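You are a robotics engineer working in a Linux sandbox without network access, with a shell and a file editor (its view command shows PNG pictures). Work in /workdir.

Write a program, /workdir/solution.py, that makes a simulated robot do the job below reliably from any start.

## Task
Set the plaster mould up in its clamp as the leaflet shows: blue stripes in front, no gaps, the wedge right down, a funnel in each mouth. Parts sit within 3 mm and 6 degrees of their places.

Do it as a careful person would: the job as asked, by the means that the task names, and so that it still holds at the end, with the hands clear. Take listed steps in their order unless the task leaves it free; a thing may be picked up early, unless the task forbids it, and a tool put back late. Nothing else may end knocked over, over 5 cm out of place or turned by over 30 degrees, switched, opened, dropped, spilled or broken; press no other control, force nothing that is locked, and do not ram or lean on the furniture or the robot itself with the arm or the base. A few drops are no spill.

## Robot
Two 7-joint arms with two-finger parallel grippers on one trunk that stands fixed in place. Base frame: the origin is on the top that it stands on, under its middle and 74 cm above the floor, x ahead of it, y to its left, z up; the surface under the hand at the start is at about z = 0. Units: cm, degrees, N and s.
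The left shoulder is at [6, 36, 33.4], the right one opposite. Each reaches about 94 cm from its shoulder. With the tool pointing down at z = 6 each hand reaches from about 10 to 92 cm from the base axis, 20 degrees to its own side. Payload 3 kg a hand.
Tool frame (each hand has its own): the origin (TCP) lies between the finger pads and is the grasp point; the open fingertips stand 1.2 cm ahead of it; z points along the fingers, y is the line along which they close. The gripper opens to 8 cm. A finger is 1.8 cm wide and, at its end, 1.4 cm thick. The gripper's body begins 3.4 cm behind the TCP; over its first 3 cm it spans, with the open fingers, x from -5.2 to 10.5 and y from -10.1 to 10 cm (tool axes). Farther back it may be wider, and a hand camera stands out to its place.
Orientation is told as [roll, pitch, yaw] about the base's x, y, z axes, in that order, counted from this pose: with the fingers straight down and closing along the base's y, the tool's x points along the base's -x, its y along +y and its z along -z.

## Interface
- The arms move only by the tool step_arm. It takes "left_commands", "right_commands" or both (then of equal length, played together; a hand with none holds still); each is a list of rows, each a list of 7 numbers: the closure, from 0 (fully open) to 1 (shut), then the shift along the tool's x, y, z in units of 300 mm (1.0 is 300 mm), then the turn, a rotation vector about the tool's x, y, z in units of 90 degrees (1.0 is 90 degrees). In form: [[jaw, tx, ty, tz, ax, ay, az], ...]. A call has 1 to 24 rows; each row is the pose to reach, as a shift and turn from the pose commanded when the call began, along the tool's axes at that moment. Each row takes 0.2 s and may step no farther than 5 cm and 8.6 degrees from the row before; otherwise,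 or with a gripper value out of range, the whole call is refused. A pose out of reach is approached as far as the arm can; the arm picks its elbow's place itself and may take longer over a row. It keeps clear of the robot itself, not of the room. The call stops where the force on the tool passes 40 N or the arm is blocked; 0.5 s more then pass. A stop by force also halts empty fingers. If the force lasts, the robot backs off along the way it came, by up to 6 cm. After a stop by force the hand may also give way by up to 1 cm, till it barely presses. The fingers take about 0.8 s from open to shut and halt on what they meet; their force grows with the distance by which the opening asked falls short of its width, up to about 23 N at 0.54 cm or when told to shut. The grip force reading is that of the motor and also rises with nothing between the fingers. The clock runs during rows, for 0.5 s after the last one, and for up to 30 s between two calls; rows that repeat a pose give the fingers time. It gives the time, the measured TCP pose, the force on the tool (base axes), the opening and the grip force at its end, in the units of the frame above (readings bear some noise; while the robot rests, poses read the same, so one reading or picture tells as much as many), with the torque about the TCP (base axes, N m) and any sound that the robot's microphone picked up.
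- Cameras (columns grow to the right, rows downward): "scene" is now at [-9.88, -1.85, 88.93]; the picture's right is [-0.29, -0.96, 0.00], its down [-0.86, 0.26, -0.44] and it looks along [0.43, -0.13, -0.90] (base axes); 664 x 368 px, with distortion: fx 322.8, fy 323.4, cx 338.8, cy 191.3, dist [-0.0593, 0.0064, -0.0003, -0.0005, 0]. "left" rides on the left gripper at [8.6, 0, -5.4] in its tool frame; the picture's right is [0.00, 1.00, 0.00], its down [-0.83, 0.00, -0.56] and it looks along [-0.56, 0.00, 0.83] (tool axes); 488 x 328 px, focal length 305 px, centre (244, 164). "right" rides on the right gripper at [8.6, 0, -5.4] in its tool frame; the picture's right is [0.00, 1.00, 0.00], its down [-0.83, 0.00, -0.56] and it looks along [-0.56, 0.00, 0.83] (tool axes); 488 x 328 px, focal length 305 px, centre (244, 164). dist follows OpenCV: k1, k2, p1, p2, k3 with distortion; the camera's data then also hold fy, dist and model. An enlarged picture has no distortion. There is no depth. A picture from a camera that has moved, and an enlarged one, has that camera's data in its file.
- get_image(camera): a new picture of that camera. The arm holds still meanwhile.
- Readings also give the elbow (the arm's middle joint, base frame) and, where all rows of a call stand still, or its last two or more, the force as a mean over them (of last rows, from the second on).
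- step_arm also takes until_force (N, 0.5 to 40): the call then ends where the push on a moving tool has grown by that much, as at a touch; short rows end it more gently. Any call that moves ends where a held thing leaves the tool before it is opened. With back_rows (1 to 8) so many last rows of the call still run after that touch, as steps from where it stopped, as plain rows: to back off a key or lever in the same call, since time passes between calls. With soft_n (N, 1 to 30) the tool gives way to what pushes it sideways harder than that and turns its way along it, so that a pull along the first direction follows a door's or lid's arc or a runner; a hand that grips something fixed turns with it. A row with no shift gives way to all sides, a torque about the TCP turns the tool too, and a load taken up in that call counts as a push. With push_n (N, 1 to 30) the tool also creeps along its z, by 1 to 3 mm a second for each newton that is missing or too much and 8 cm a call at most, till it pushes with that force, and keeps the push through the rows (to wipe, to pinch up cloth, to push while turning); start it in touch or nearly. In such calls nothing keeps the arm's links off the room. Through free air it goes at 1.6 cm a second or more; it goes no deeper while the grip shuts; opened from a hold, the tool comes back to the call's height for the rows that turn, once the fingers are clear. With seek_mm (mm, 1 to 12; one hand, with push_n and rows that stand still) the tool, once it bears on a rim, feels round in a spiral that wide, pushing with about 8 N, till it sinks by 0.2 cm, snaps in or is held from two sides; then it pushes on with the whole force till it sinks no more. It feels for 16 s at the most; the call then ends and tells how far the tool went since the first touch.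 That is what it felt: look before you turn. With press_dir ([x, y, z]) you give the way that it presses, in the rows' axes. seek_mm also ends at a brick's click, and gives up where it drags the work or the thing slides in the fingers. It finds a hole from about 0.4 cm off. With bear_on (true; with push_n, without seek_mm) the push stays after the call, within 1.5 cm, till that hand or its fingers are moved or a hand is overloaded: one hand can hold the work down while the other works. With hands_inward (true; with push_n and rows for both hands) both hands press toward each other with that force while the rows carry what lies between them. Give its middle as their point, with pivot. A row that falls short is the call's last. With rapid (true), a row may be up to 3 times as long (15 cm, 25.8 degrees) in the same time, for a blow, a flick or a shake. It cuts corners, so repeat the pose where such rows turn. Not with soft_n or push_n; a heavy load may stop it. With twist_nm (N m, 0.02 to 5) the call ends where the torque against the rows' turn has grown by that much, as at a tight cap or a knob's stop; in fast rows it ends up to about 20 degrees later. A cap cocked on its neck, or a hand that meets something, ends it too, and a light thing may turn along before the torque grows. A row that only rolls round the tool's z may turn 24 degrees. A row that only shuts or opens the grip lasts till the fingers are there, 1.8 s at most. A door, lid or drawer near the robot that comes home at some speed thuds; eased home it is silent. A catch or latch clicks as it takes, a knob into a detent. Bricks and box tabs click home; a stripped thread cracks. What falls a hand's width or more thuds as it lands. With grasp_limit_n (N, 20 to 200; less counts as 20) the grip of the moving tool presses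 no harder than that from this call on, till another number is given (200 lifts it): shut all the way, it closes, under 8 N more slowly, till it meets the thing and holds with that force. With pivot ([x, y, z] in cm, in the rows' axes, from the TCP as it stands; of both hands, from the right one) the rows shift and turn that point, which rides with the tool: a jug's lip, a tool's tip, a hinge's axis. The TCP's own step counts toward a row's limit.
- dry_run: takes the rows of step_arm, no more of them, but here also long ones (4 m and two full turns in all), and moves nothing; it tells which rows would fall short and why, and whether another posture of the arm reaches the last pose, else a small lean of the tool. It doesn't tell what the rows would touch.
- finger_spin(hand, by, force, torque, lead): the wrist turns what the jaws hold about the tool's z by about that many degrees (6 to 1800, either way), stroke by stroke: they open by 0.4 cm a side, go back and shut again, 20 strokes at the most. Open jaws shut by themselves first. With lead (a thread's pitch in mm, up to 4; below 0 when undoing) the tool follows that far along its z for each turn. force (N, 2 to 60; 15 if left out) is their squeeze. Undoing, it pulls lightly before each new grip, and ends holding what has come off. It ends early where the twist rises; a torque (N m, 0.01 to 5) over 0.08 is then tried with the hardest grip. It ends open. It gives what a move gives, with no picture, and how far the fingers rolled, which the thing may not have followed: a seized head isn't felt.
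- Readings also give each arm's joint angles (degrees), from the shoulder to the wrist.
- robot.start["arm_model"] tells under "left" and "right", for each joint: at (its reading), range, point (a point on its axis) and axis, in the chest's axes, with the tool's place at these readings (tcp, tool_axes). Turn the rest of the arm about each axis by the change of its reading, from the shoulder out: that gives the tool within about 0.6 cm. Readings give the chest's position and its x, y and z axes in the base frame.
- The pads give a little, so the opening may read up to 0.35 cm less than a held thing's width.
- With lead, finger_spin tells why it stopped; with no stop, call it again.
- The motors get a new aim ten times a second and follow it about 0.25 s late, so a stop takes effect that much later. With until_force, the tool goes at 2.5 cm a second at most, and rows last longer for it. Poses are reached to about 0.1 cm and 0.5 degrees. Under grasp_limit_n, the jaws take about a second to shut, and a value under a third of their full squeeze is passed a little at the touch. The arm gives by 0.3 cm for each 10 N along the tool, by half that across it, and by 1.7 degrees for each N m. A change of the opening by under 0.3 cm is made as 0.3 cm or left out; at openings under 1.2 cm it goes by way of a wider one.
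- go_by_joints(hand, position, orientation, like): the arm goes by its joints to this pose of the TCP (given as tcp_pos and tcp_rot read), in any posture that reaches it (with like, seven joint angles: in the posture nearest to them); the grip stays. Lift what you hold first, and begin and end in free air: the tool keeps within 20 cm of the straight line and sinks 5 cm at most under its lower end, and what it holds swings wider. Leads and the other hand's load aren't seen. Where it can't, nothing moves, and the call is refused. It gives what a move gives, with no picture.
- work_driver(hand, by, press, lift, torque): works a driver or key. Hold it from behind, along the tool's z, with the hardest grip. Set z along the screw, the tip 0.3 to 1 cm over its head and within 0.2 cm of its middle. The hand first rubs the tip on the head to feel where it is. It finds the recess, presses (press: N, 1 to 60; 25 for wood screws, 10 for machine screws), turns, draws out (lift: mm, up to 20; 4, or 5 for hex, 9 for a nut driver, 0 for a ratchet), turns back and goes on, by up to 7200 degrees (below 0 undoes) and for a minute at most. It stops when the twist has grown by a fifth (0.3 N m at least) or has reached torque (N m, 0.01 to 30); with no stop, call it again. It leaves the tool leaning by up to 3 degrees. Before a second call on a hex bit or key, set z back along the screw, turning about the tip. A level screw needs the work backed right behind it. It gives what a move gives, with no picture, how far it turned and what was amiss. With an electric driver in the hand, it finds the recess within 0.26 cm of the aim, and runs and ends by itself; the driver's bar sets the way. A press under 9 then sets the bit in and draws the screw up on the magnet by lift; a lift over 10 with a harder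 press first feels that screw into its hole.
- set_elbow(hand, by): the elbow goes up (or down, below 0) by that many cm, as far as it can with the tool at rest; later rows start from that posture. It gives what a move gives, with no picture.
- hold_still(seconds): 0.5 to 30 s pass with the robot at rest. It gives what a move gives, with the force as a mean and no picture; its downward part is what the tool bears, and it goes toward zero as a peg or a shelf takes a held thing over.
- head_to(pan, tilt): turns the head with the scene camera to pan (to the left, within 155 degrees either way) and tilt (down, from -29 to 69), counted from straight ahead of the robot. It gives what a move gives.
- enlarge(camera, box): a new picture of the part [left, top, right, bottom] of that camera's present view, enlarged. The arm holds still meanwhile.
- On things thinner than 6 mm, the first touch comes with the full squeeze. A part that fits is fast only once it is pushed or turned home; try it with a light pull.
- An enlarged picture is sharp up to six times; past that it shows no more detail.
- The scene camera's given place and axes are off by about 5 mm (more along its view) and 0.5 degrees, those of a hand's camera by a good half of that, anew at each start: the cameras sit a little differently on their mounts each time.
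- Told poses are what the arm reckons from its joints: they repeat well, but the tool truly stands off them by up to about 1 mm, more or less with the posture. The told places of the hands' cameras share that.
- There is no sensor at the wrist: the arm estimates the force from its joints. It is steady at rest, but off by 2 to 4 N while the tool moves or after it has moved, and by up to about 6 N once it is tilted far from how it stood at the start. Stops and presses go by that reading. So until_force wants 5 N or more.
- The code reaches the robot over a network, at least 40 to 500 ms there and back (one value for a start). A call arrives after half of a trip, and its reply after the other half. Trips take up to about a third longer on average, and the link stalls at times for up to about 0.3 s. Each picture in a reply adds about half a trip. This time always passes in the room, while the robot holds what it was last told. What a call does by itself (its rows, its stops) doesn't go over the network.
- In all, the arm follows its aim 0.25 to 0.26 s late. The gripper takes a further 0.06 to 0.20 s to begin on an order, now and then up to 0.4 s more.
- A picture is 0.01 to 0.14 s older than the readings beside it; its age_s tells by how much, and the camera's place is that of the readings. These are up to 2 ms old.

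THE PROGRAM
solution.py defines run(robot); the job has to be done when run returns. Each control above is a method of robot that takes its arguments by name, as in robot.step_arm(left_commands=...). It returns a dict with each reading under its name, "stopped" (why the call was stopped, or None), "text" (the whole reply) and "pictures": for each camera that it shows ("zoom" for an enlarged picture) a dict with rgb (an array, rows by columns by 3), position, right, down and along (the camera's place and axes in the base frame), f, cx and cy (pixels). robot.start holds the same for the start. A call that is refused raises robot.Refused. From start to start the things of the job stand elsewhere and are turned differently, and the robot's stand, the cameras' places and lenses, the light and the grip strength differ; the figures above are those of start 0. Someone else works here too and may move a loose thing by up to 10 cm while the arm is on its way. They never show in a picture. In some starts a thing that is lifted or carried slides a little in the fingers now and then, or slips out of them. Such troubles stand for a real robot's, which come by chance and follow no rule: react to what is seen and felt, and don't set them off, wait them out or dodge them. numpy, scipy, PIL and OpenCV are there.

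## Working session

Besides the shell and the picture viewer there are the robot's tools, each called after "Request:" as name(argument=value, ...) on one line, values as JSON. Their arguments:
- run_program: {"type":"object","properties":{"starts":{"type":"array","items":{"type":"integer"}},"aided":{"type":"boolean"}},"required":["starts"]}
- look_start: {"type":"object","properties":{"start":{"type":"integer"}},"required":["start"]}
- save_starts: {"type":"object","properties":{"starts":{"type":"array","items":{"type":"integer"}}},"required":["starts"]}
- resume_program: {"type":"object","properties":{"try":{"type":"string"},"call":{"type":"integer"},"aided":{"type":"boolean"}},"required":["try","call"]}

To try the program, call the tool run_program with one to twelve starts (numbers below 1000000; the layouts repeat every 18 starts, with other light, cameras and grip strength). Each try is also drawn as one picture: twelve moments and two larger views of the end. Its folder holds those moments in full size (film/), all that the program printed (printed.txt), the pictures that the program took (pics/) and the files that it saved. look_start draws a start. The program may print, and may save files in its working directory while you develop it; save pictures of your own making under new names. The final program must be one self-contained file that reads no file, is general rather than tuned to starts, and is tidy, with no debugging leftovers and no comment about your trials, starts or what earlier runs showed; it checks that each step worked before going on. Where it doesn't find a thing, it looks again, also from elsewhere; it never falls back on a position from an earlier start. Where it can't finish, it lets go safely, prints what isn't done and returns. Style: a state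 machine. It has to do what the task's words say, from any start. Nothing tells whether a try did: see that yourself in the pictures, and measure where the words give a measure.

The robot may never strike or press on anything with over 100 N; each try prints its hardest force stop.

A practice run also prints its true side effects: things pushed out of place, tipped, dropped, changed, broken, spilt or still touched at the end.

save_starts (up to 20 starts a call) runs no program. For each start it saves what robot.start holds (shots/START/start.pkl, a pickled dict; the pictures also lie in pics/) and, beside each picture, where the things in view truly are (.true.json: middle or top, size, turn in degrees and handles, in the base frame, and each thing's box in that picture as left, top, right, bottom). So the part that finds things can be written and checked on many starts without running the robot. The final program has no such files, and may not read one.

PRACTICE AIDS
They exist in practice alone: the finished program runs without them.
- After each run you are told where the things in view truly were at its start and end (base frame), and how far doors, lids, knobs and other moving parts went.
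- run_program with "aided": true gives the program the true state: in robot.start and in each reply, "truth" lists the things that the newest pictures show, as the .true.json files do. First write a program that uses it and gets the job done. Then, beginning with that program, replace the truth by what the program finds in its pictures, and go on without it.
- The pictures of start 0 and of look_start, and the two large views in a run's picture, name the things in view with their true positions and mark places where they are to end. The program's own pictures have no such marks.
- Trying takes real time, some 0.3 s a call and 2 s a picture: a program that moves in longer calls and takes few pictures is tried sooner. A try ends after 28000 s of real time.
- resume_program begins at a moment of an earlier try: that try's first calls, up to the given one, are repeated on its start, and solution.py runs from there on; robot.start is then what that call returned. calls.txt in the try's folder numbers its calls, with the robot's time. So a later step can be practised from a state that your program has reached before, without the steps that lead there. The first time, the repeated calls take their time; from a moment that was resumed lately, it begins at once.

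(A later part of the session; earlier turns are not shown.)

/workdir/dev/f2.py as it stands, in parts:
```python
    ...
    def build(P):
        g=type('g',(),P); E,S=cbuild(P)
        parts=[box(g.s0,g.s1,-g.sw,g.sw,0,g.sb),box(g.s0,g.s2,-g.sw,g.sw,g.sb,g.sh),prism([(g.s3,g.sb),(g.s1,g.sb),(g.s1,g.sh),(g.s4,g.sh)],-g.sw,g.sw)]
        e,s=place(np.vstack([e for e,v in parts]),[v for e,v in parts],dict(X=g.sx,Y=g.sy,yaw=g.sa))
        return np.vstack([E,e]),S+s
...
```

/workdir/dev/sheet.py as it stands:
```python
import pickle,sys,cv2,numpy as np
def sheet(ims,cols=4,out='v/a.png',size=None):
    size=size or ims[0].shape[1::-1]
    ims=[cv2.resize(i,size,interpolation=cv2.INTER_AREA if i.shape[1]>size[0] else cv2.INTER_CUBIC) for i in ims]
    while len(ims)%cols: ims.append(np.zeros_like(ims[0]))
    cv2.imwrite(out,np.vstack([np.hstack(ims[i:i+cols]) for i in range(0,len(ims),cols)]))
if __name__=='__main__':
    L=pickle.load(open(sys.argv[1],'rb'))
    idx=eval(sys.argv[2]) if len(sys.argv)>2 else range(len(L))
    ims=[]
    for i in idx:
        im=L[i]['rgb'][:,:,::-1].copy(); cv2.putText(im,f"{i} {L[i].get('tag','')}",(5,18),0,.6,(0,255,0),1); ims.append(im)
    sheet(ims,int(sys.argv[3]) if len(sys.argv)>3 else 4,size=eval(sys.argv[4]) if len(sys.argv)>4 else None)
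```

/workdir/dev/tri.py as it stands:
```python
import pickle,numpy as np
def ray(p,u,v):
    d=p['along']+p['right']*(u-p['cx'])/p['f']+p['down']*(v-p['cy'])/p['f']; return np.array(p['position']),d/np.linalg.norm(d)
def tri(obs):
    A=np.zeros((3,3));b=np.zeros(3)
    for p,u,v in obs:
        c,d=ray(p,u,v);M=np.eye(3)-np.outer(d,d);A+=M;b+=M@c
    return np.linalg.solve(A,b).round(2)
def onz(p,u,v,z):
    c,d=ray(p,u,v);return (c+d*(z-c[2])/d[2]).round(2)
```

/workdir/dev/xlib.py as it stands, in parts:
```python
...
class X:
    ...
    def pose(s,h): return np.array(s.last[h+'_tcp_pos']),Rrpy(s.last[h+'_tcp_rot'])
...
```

View /workdir/v/a.png

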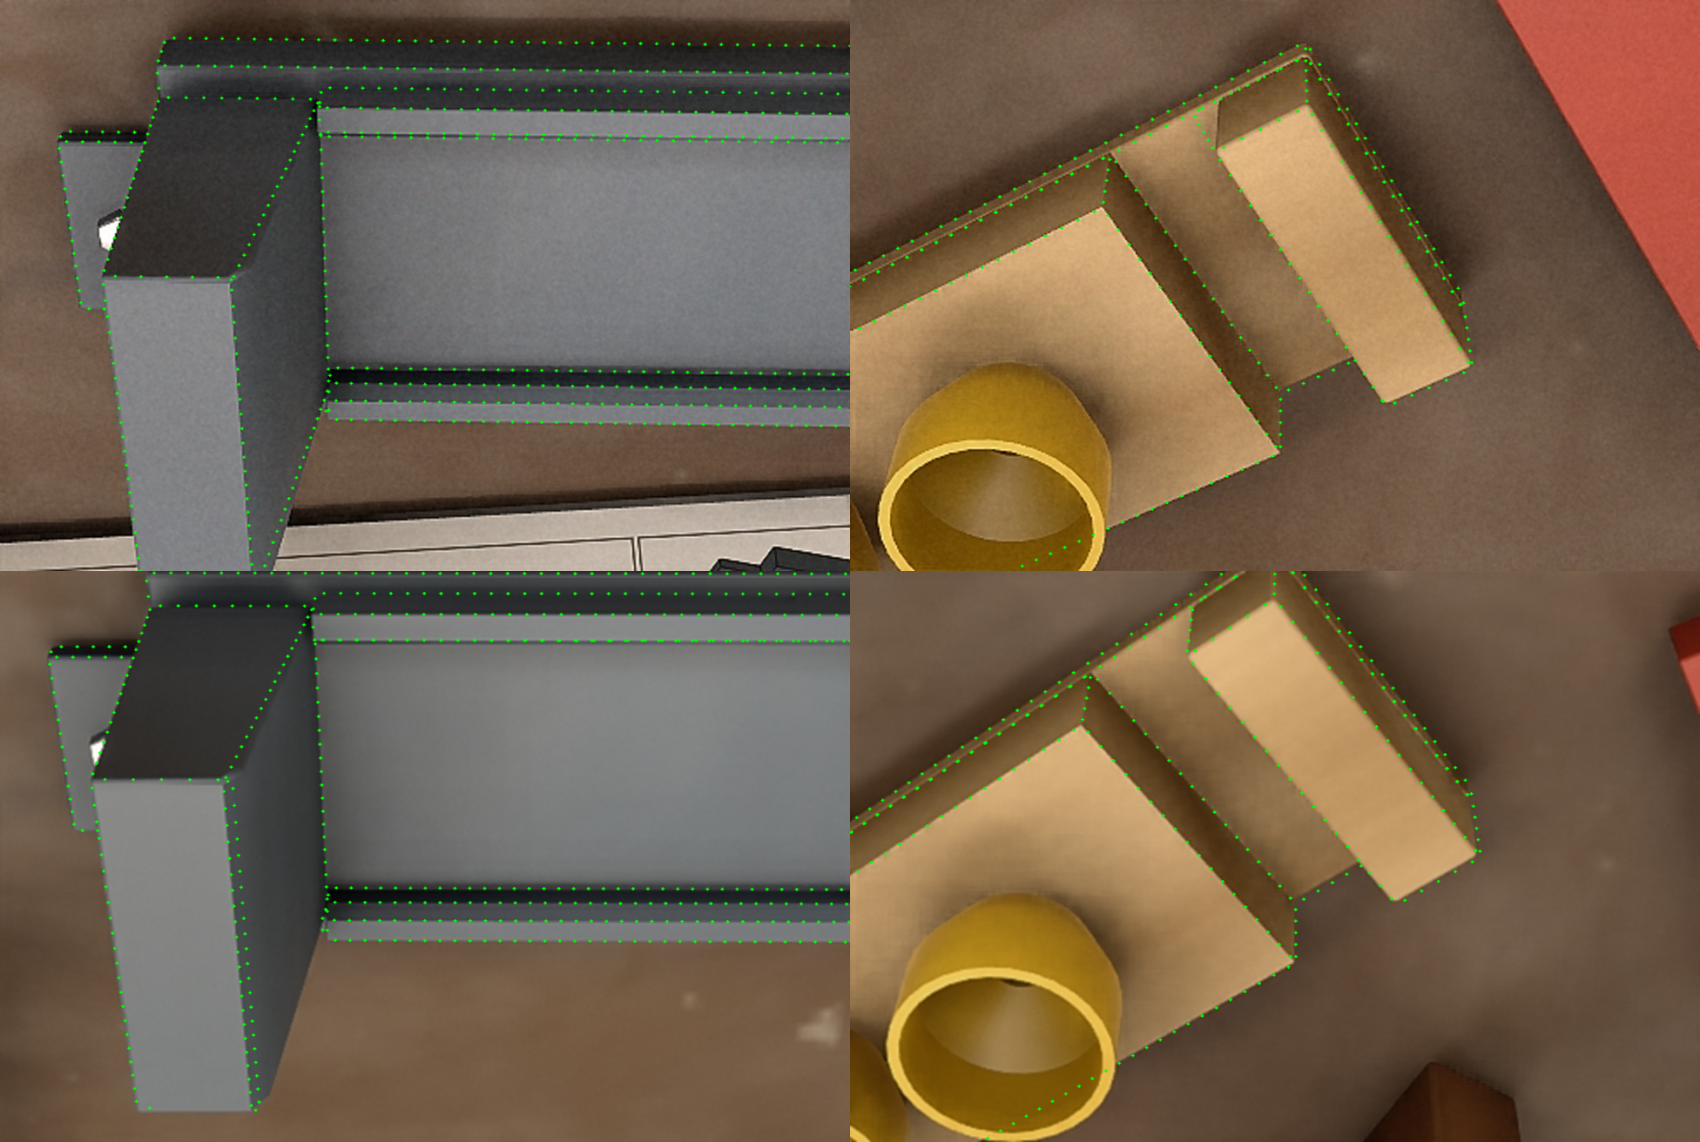

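```bash
cd /workdir
python3 - <<'E'
import sys; sys.path.insert(0,'dev')
from sheet import *
from tri import *
L=pickle.load(open('runs/006_start10/log.pkl','rb'))
def rect(p,y,x0,x1,z0,z1,s=22):
    X,Z=np.meshgrid(np.arange(x0,x1,1/s),np.arange(z1,z0,-1/s)); P=np.stack([X+40,X*0+y,Z+24],-1)-p['position']
    d=P@p['along'];u=p['cx']+p['f']*(P@p['right'])/d;v=p['cy']+p['f']*(P@p['down'])/d
    im=cv2.remap(p['rgb'][:,:,::-1],(u-.5).astype('f'),(v-.5).astype('f'),cv2.INTER_CUBIC)
    for a in range(int(x0),int(x1),2):
        for b in range(int(z0),int(z1),2): cv2.circle(im,(int((a-x0)*s),int((z1-b)*s)),2 if a%10 or b%10 else 5,(0,0,255),-1)
    return im
cv2.imwrite('v/a.png',np.hstack([rect(L[17],-15,-14,12,-4,24),rect(L[18],-15,-14,14,-4,24),rect(L[19],-15,-7,7,-3,7.01,s=61.5)[:616]]))
A=pickle.load(open('runs/007_start1/log.pkl','rb'));B=pickle.load(open('runs/007_start16/log.pkl','rb'))
# funnel silhouette from near-side views: rectify on plane through axis
def frect(p,c,ax,s=130):
    ax=np.array(ax);v=np.array(c)-p['position'];side=np.cross(ax,v);side/=np.linalg.norm(side)
    X,Z=np.meshgrid(np.arange(-2.5,2.5,1/s),np.arange(2.5,-2.5,-1/s));P=np.array(c)+X[...,None]*side+Z[...,None]*ax-p['position']
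    d=P@p['along'];u=p['cx']+p['f']*(P@p['right'])/d;v=p['cy']+p['f']*(P@p['down'])/d
    im=cv2.remap(p['rgb'][:,:,::-1],(u-.5).astype('f'),(v-.5).astype('f'),cv2.INTER_CUBIC)
    for a in np.arange(-2.5,2.5,.5):
        for b in np.arange(-2.5,2.5,.5): cv2.circle(im,(int((a+2.5)*s),int((2.5-b)*s)),2,(255,0,0),-1)
    return im
t=np.radians(67)
r=[frect(B[15],[23.6,8.8,1.4],[np.sin(t)*np.cos(a),np.sin(t)*np.sin(a),np.cos(t)]) for a in np.radians([100])]
r+=[frect(B[14],[23.6,8.8,1.4],[np.sin(t)*np.cos(a),np.sin(t)*np.sin(a),np.cos(t)]) for a in np.radians([100])]
r+=[frect(A[14],[25.8,11.7,2.0],[0,0,1.])]
a=cv2.imread('v/a.png');b=np.hstack(r);b=cv2.resize(b,(a.shape[1],int(b.shape[0]*a.shape[1]/b.shape[1])))
cv2.imwrite('v/a.png',np.vstack([a,b]))
E
```

```text
(no output)
```

View /workdir/v/a.png

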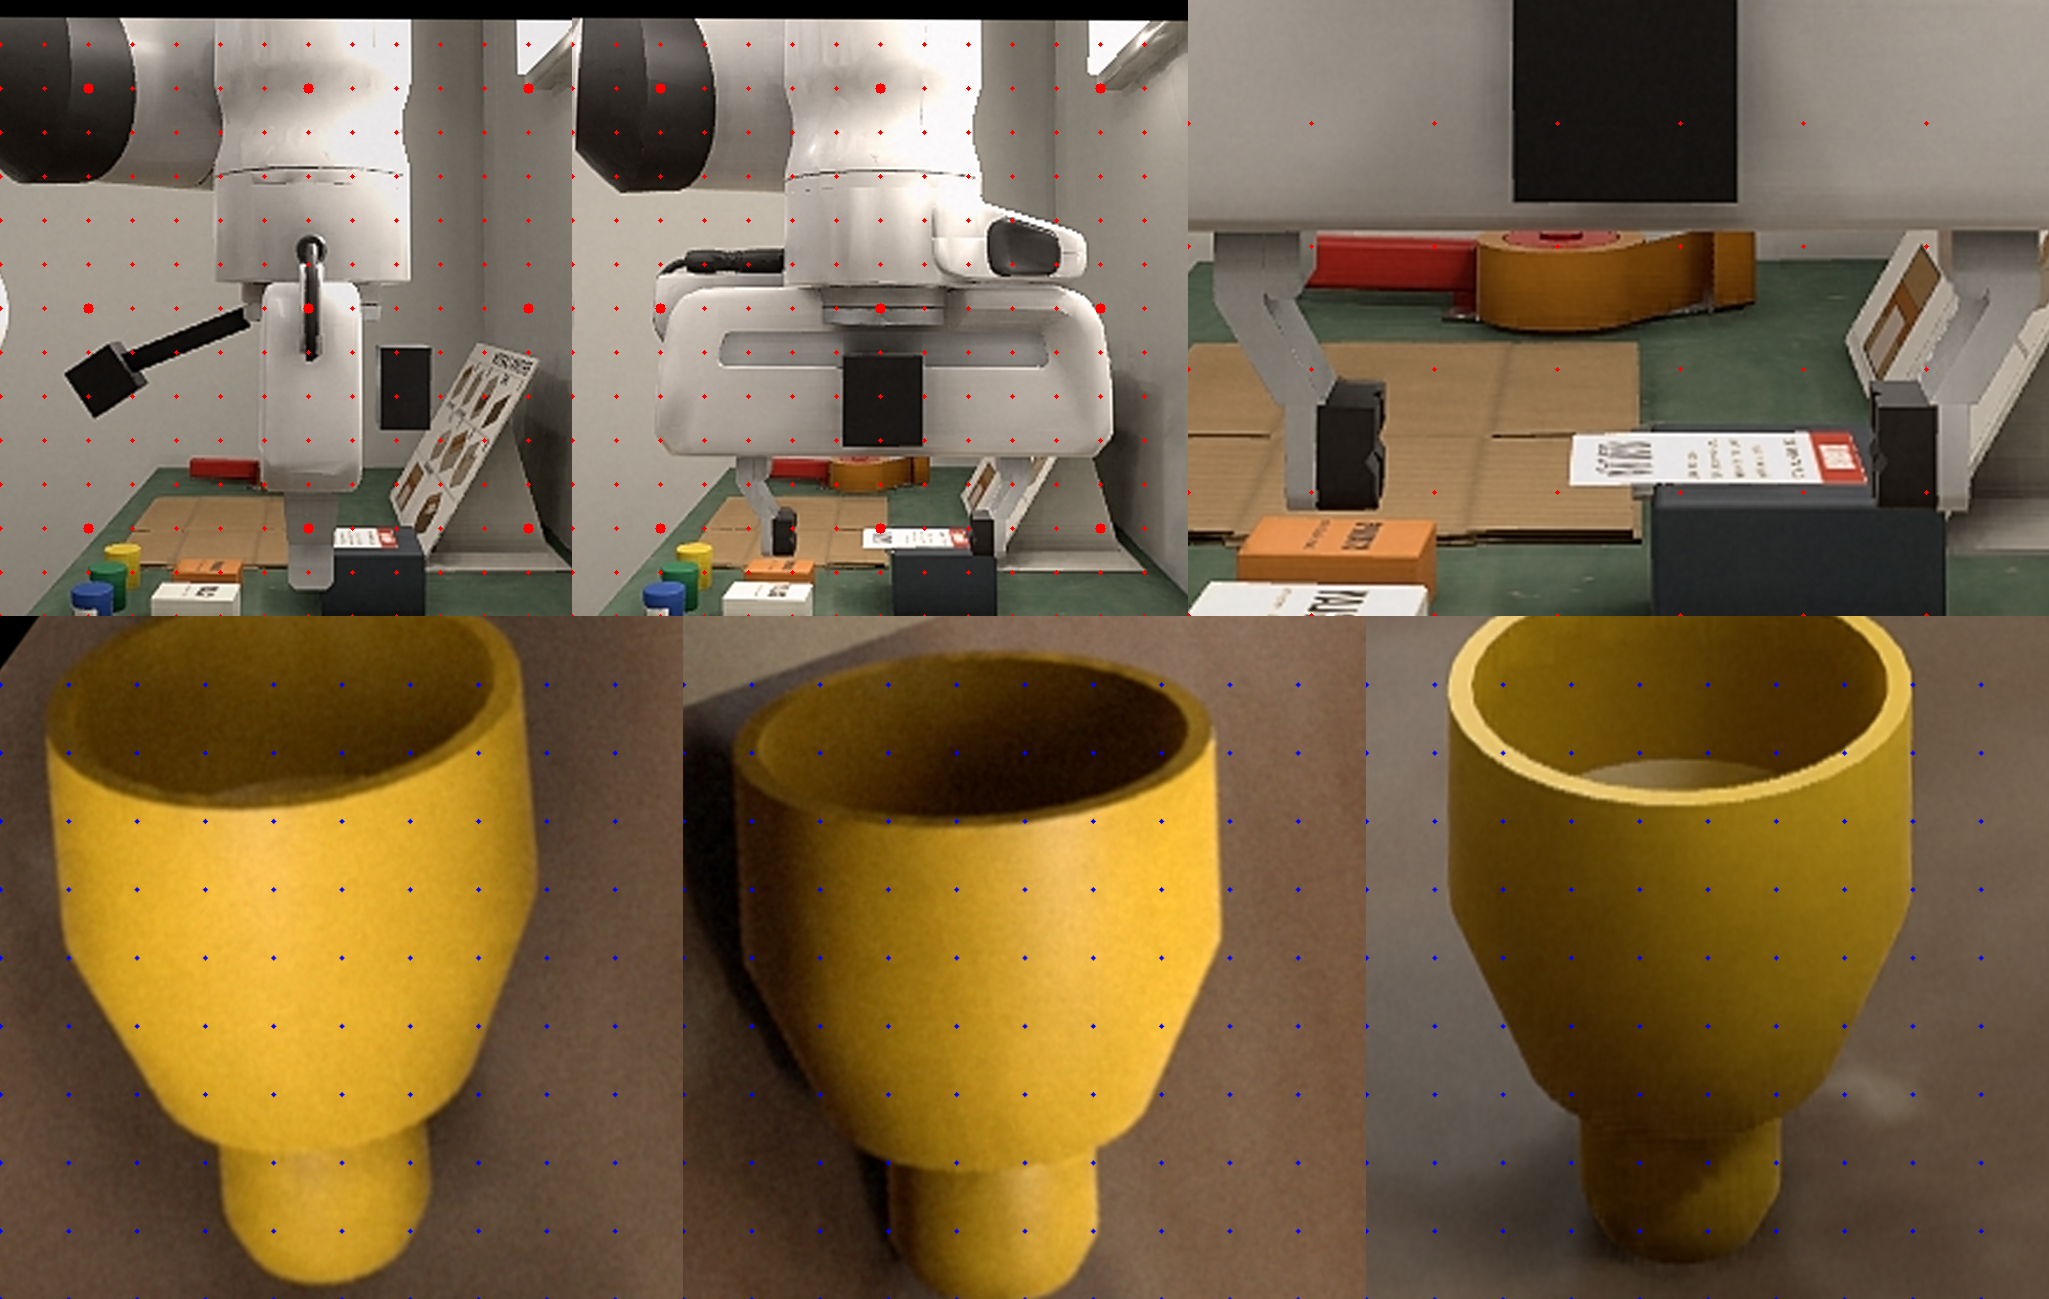

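```bash
cd /workdir
mkdir -p src; cat > src/10_geometry.py <<'E'
import itertools
from dataclasses import dataclass, field

import cv2
import numpy as np
from scipy.spatial import ConvexHull
from scipy.spatial.transform import Rotation

EX, EY, EZ = np.eye(3)
HANDS = ("left", "right")
TOOL_DOWN = np.diag([-1.0, 1.0, -1.0])


# ---------------------------------------------------------------- geometry (cm, degrees)

def unit(v):
    v = np.asarray(v, float)
    return v / np.maximum(np.linalg.norm(v, axis=-1, keepdims=True), 1e-12)


def turn(axis, degrees):
    """Rotation matrix about a unit axis, or a stack of them for an array of angles."""
    a = np.radians(np.asarray(degrees, float))[..., None, None]
    k = np.cross(np.eye(3), axis)
    return np.eye(3) + np.sin(a) * k + (1 - np.cos(a)) * (k @ k)


def rotation_vector(matrix):
    return Rotation.from_matrix(matrix).as_rotvec(degrees=True)


def rotation_matrix(vector):
    return Rotation.from_rotvec(vector, degrees=True).as_matrix()


def frame(position=(0, 0, 0), rotation=np.eye(3)):
    position, rotation = np.asarray(position, float), np.asarray(rotation, float)
    out = np.zeros(np.broadcast_shapes(position.shape[:-1], rotation.shape[:-2]) + (4, 4))
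    out[..., :3, :3], out[..., :3, 3], out[..., 3, 3] = rotation, position, 1
    return out


def inverse(pose):
    back = np.swapaxes(pose[..., :3, :3], -1, -2)
    return frame(-(back @ pose[..., :3, 3:])[..., 0], back)


def apply(pose, points):
    return np.asarray(points, float) @ np.swapaxes(pose[..., :3, :3], -1, -2) + (
        pose[:3, 3] if pose.ndim == 2 else pose[..., None, :3, 3])


def shifted(pose, shift):
    return frame(shift) @ pose


def raised(pose, height):
    return shifted(pose, (0, 0, height))


def heading(pose):
    return np.degrees(np.arctan2(pose[1, 0], pose[0, 0]))


def distance(a, b):
    return np.linalg.norm(a[:3, 3] - b[:3, 3])


def angle_between(a, b):
    return np.linalg.norm(rotation_vector(a[:3, :3].T @ b[:3, :3]))


def angle_of(u, v):
    return np.degrees(np.arccos(np.clip(np.dot(unit(u), unit(v)), -1, 1)))


def angle_about(axis, u, v):
    """Signed angle that turns u towards v about the axis."""
    along = (u @ axis) * (v @ axis)
    return np.degrees(np.arctan2(np.cross(u, v) @ axis, (u * v).sum(-1) - along))


def blend(a, b, shares):
    """Poses on the straight way from a to b."""
    shares = np.asarray(shares, float)[:, None]
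    spin = rotation_vector(a[:3, :3].T @ b[:3, :3])
    return frame(a[:3, 3] + shares * (b[:3, 3] - a[:3, 3]), a[:3, :3] @ rotation_matrix(shares * spin))


class Boxes:
    """Oriented boxes, each a pose and three half sizes."""

    def __init__(self, poses, halves):
        self.poses = np.asarray(poses, float).reshape(-1, 4, 4)
        self.halves = np.asarray(halves, float).reshape(-1, 3)

    @staticmethod
    def spanning(*spans):
        spans = np.array(spans, float).reshape(-1, 3, 2)
        return Boxes(frame(spans.mean(2)), (spans[..., 1] - spans[..., 0]) / 2)

    @staticmethod
    def joined(groups):
        groups = list(groups)
        return Boxes(np.concatenate([g.poses for g in groups]), np.concatenate([g.halves for g in groups]))

    def at(self, pose):
        return Boxes(pose @ self.poses, self.halves)

    def grown(self, by):
        return Boxes(self.poses, self.halves + by)

    def gap_to_points(self, points):
        """Distance from each point to the nearest box."""
        local = np.einsum("bji,...bj->...bi", self.poses[:, :3, :3], points[..., None, :] - self.poses[:, :3, 3])
        return np.linalg.norm(np.maximum(np.abs(local) - self.halves, 0), axis=-1).min(-1)

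    def gap(self, poses, other, enough=3.0):
        """For each pose of these boxes, a lower bound of their distance to the other boxes."""
        poses = np.asarray(poses).reshape(-1, 4, 4)
        mine = poses[:, None] @ self.poses
        reach = (np.abs(mine[..., :3, :3]) @ self.halves[..., None])[..., 0]
        theirs = (np.abs(other.poses[:, :3, :3]) @ other.halves[..., None])[..., 0]
        apart = np.abs(mine[:, :, None, :3, 3] - other.poses[:, :3, 3]) - reach[:, :, None] - theirs
        n, i, j = np.nonzero(apart.max(-1) < enough)
        a, b = np.swapaxes(mine[n, i, :3, :3], 1, 2), np.swapaxes(other.poses[j, :3, :3], 1, 2)
        axes = np.concatenate([a, b, unit(np.cross(a[:, :, None], b[:, None]).reshape(-1, 9, 3) + 1e-9)], 1)
        offset = (mine[n, i, :3, 3] - other.poses[j, :3, 3])[..., None]
        free = (np.abs(axes @ offset) - np.abs(axes @ np.swapaxes(a, 1, 2)) @ self.halves[i][..., None]
                - np.abs(axes @ np.swapaxes(b, 1, 2)) @ other.halves[j][..., None])
        out = np.full(len(poses), float(enough))
        np.minimum.at(out, n, free[..., 0].max(1, initial=-np.inf))
        return out
E
cat > src/20_kinematics.py <<'E'
# ---------------------------------------------------------------- arm kinematics

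def two_turns(outer, inner, start, end):
    """Both pairs of angles, about two square axes, that take start to end (nan where there is none)."""
    a, b = end @ outer, start @ inner
    rest = (start * start).sum(-1) - a * a - b * b
    side = np.sqrt(np.where(rest >= 0, rest, np.nan))[..., None] * np.cross(outer, inner)
    middle = a[..., None] * outer + b[..., None] * inner + np.stack([side, -side])
    return angle_about(outer, middle, end), angle_about(inner, start, middle)


class Chain:
    """The joints of one arm, as they lie when all of them read zero."""

    def __init__(self, model, chest):
        self.limits = np.array(model["range"], float)
        self.axes = unit(np.array(model["axis"]) @ chest[:3, :3].T)
        self.points = apply(chest, model["point"])
        straight = self.links(-np.array(model["at"]))
        tool = frame(model["tcp"], Rotation.from_matrix(np.transpose(model["tool_axes"])).as_matrix())
        self.tool = straight[6] @ chest @ tool
        self.axes = np.einsum("nij,nj->ni", straight[:, :3, :3], self.axes)
        self.points = apply(straight, self.points[:, None])[:, 0]
        self.shoulder, self.wrist = self.points[0], self.points[4]

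    def joint(self, i, angle):
        rotation = turn(self.axes[i], angle)
        return frame(self.points[i] - rotation @ self.points[i], rotation)

    def links(self, angles):
        out = [self.joint(0, angles[..., 0])]
        for i in range(1, 7):
            out.append(out[-1] @ self.joint(i, angles[..., i]))
        return np.stack(out, -3)

    def tool_pose(self, angles):
        return self.links(angles)[..., 6, :, :] @ self.tool

    def postures(self, pose, step=3.0):
        """All joint angles within the limits that give the pose, with the last joint in steps."""
        q7 = np.arange(self.limits[6, 0] + 1, self.limits[6, 1], step)
        body = pose @ inverse(self.tool) @ self.joint(6, -q7)
        span = np.linalg.norm(apply(body, self.wrist[None])[:, 0] - self.shoulder, axis=-1)
        fore, upper = self.wrist - self.points[3], self.shoulder - self.points[3]
        cosine = (fore @ fore + upper @ upper - span ** 2) / (2 * np.linalg.norm(fore) * np.linalg.norm(upper))
        bend = np.degrees(np.arccos(np.where(np.abs(cosine) <= 1, cosine, np.nan)))
        q4 = angle_about(self.axes[3], fore, upper) % 360 - bend
        q5, q6 = two_turns(self.axes[4], self.axes[5],
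                           apply(inverse(body), self.shoulder[None])[:, 0] - self.wrist,
                           apply(self.joint(3, -q4), self.shoulder[None])[:, 0] - self.wrist)
        lower = turn(self.axes[3], q4) @ turn(self.axes[4], q5) @ turn(self.axes[5], q6)
        ball = body[:, :3, :3] @ np.swapaxes(lower, -1, -2)
        upper_axis = ball @ self.axes[2]
        q1, q2 = two_turns(self.axes[0], self.axes[1], np.broadcast_to(self.axes[2], upper_axis.shape), upper_axis)
        rolled = np.swapaxes(turn(self.axes[0], q1) @ turn(self.axes[1], q2), -1, -2) @ ball
        q3 = angle_about(self.axes[2], self.axes[1], rolled @ self.axes[1])
        angles = np.stack(np.broadcast_arrays(q1, q2, q3, q4, q5, q6, q7), -1).reshape(-1, 7)
        angles = (angles - self.limits[:, 0]) % 360 + self.limits[:, 0]
        return angles[(angles <= self.limits[:, 1]).all(1)]

    def slack(self, angles):
        return np.minimum(angles - self.limits[:, 0], self.limits[:, 1] - angles)
E
cat src/10* src/20* > dev/k.py; cat > dev/t1.py <<'E'
import sys; sys.path.insert(0,'dev')
from k import *
import pickle,time
from tri import onz
np.set_printoptions(precision=2,suppress=True,linewidth=150)
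d=pickle.load(open('shots/10/start.pkl','rb'))
chest=frame(d['chest position'],np.transpose(d['chest axes']))
for h in HANDS:
    c=Chain(d['arm_model'][h],chest)
    print(c.axes.T,c.points.T,c.tool,sep='\n')
    q=np.array([10,-30,40,120,20,60,-30.]);T=c.tool_pose(q)
    t=time.time();Q=c.postures(T);print(time.time()-t,len(Q),abs(c.tool_pose(Q)-T).max(),Q[np.argmin(abs(Q-q).sum(1))])
    for q in([-20,-35,0,115,0,95,-20],[-20,-25,0,110,0,95,-20]): print(c.tool_pose(np.array(q,float))[:3])
p=d['pictures']['scene']
for u,v in((338,272),(327,281),(347,281),(318,298),(358,298),(338,315)): print(onz(p,u,v,0),onz(p,u,v,3))
E
python3 dev/t1.py
```

```text
[[ 0. -0. -0. -0. -0.  0. -0.]
 [ 0.  1. -0.  1. -0.  1. -0.]
 [-1.  0. -1.  0. -1.  0. -1.]]
[[  5.99   5.99   6.    14.24   5.99   5.99  -2.81]
 [ 36.    36.    36.    36.    36.    36.    36.  ]
 [ 33.41  33.41  65.02  65.02 103.42 103.42 114.13]]
[[  1.     0.     0.    -2.81]
 [ -0.     1.     0.    36.  ]
 [ -0.    -0.     1.   124.13]
 [  0.     0.     0.     1.  ]]
0.0019001960754394531 52 0.01020602526883252 [  8.07 -30.81  41.29 119.91  21.41  60.41 -31.  ]
[[-1.   -0.    0.08 39.43]
 [ 0.    1.    0.03 48.17]
 [-0.08  0.03 -1.   58.97]]
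[[-1.   -0.   -0.   44.01]
 [-0.    1.   -0.   49.84]
 [ 0.   -0.   -1.   56.41]]
[[ 0. -0. -0.  0. -0.  0.  0.]
 [ 0.  1.  0.  1. -0.  1.  0.]
 [ 1.  0.  1.  0.  1.  0.  1.]]
[[  5.99   5.99   5.98  14.24   5.99   5.99  -2.81]
 [-36.   -36.   -36.   -36.   -36.   -36.   -36.  ]
 [ 33.41  33.41  65.01  65.01 103.41 103.41 114.12]]
[[  1.     0.     0.    -2.81]
 [ -0.     1.     0.   -36.  ]
 [ -0.    -0.     1.   124.12]
 [  0.     0.     0.     1.  ]]
0.001683950424194336 52 0.010443012293087861 [  8.06 -30.82  41.31 119.91  21.43  60.41 -31.  ]
[[ -1.     0.     0.08  39.42]
 [ -0.     1.    -0.03 -48.17]
 [ -0.08  -0.03  -1.    58.96]]
[[ -1.     0.     0.    44.  ]
 [  0.     1.     0.   -49.84]
 [ -0.     0.    -1.    56.4 ]]
[11.04 -0.36  0.  ] [10.35 -0.36  3.  ]
[8.7  2.64 0.  ] [8.08 2.54 3.  ]
[ 8.58 -2.73  0.  ] [ 7.97 -2.64  3.  ]
[4.36 5.02 0.  ] [3.89 4.85 3.  ]
[ 4.13 -5.47  0.  ] [ 3.67 -5.29  3.  ]
[ 0.05 -0.14  0.  ] [-0.27 -0.14  3.  ]
```

```bash
cd /workdir && ls -la . src dev runs
```

```text
.:
total 48
drwxr-xr-x  9 agent agent 4096 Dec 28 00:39 .
drwxr-xr-x 22 root  root  4096 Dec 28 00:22 ..
drwxr-xr-x  2 agent agent 4096 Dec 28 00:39 dev
-rw-r--r--  1 agent agent  626 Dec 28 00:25 ls_truth.py
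drwxr-xr-x  2 agent agent 4096 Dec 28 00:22 pics
drwxr-xr-x  8 agent agent 4096 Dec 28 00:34 runs
drwxr-xr-x 26 agent agent 4096 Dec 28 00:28 shots
-rw-r--r--  1 agent agent 3352 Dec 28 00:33 solution.py
drwxr-xr-x  2 agent agent 4096 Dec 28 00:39 src
drwxr-xr-x  3 agent agent 4096 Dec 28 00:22 start0
drwxr-xr-x  2 agent agent 4096 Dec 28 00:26 v

dev:
total 52
drwxr-xr-x 2 agent agent 4096 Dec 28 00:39 .
drwxr-xr-x 9 agent agent 4096 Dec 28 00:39 ..
-rw-r--r-- 1 agent agent 1554 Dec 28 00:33 f1.py
-rw-r--r-- 1 agent agent 1611 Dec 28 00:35 f2.py
-rw-r--r-- 1 agent agent 5837 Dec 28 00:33 fitdims.py
-rw-r--r-- 1 agent agent 8231 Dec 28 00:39 k.py
-rw-r--r-- 1 agent agent  777 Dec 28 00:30 sheet.py
-rw-r--r-- 1 agent agent  781 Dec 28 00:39 t1.py
-rw-r--r-- 1 agent agent  417 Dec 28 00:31 tri.py
-rw-r--r-- 1 agent agent 1762 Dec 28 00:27 xlib.py

runs:
total 32
drwxr-xr-x 8 agent agent 4096 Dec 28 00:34 .
drwxr-xr-x 9 agent agent 4096 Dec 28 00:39 ..
drwxr-xr-x 3 agent agent 4096 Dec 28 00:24 002_start1
drwxr-xr-x 4 agent agent 4096 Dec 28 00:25 003_start10
drwxr-xr-x 4 agent agent 4096 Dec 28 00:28 004_start10
drwxr-xr-x 4 agent agent 4096 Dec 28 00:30 006_start10
drwxr-xr-x 4 agent agent 4096 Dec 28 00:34 007_start1
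drwxr-xr-x 4 agent agent 4096 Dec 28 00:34 007_start16

src:
total 20
drwxr-xr-x 2 agent agent 4096 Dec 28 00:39 .
drwxr-xr-x 9 agent agent 4096 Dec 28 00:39 ..
-rw-r--r-- 1 agent agent 4741 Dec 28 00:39 10_geometry.py
-rw-r--r-- 1 agent agent 3490 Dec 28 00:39 20_kinematics.py
```

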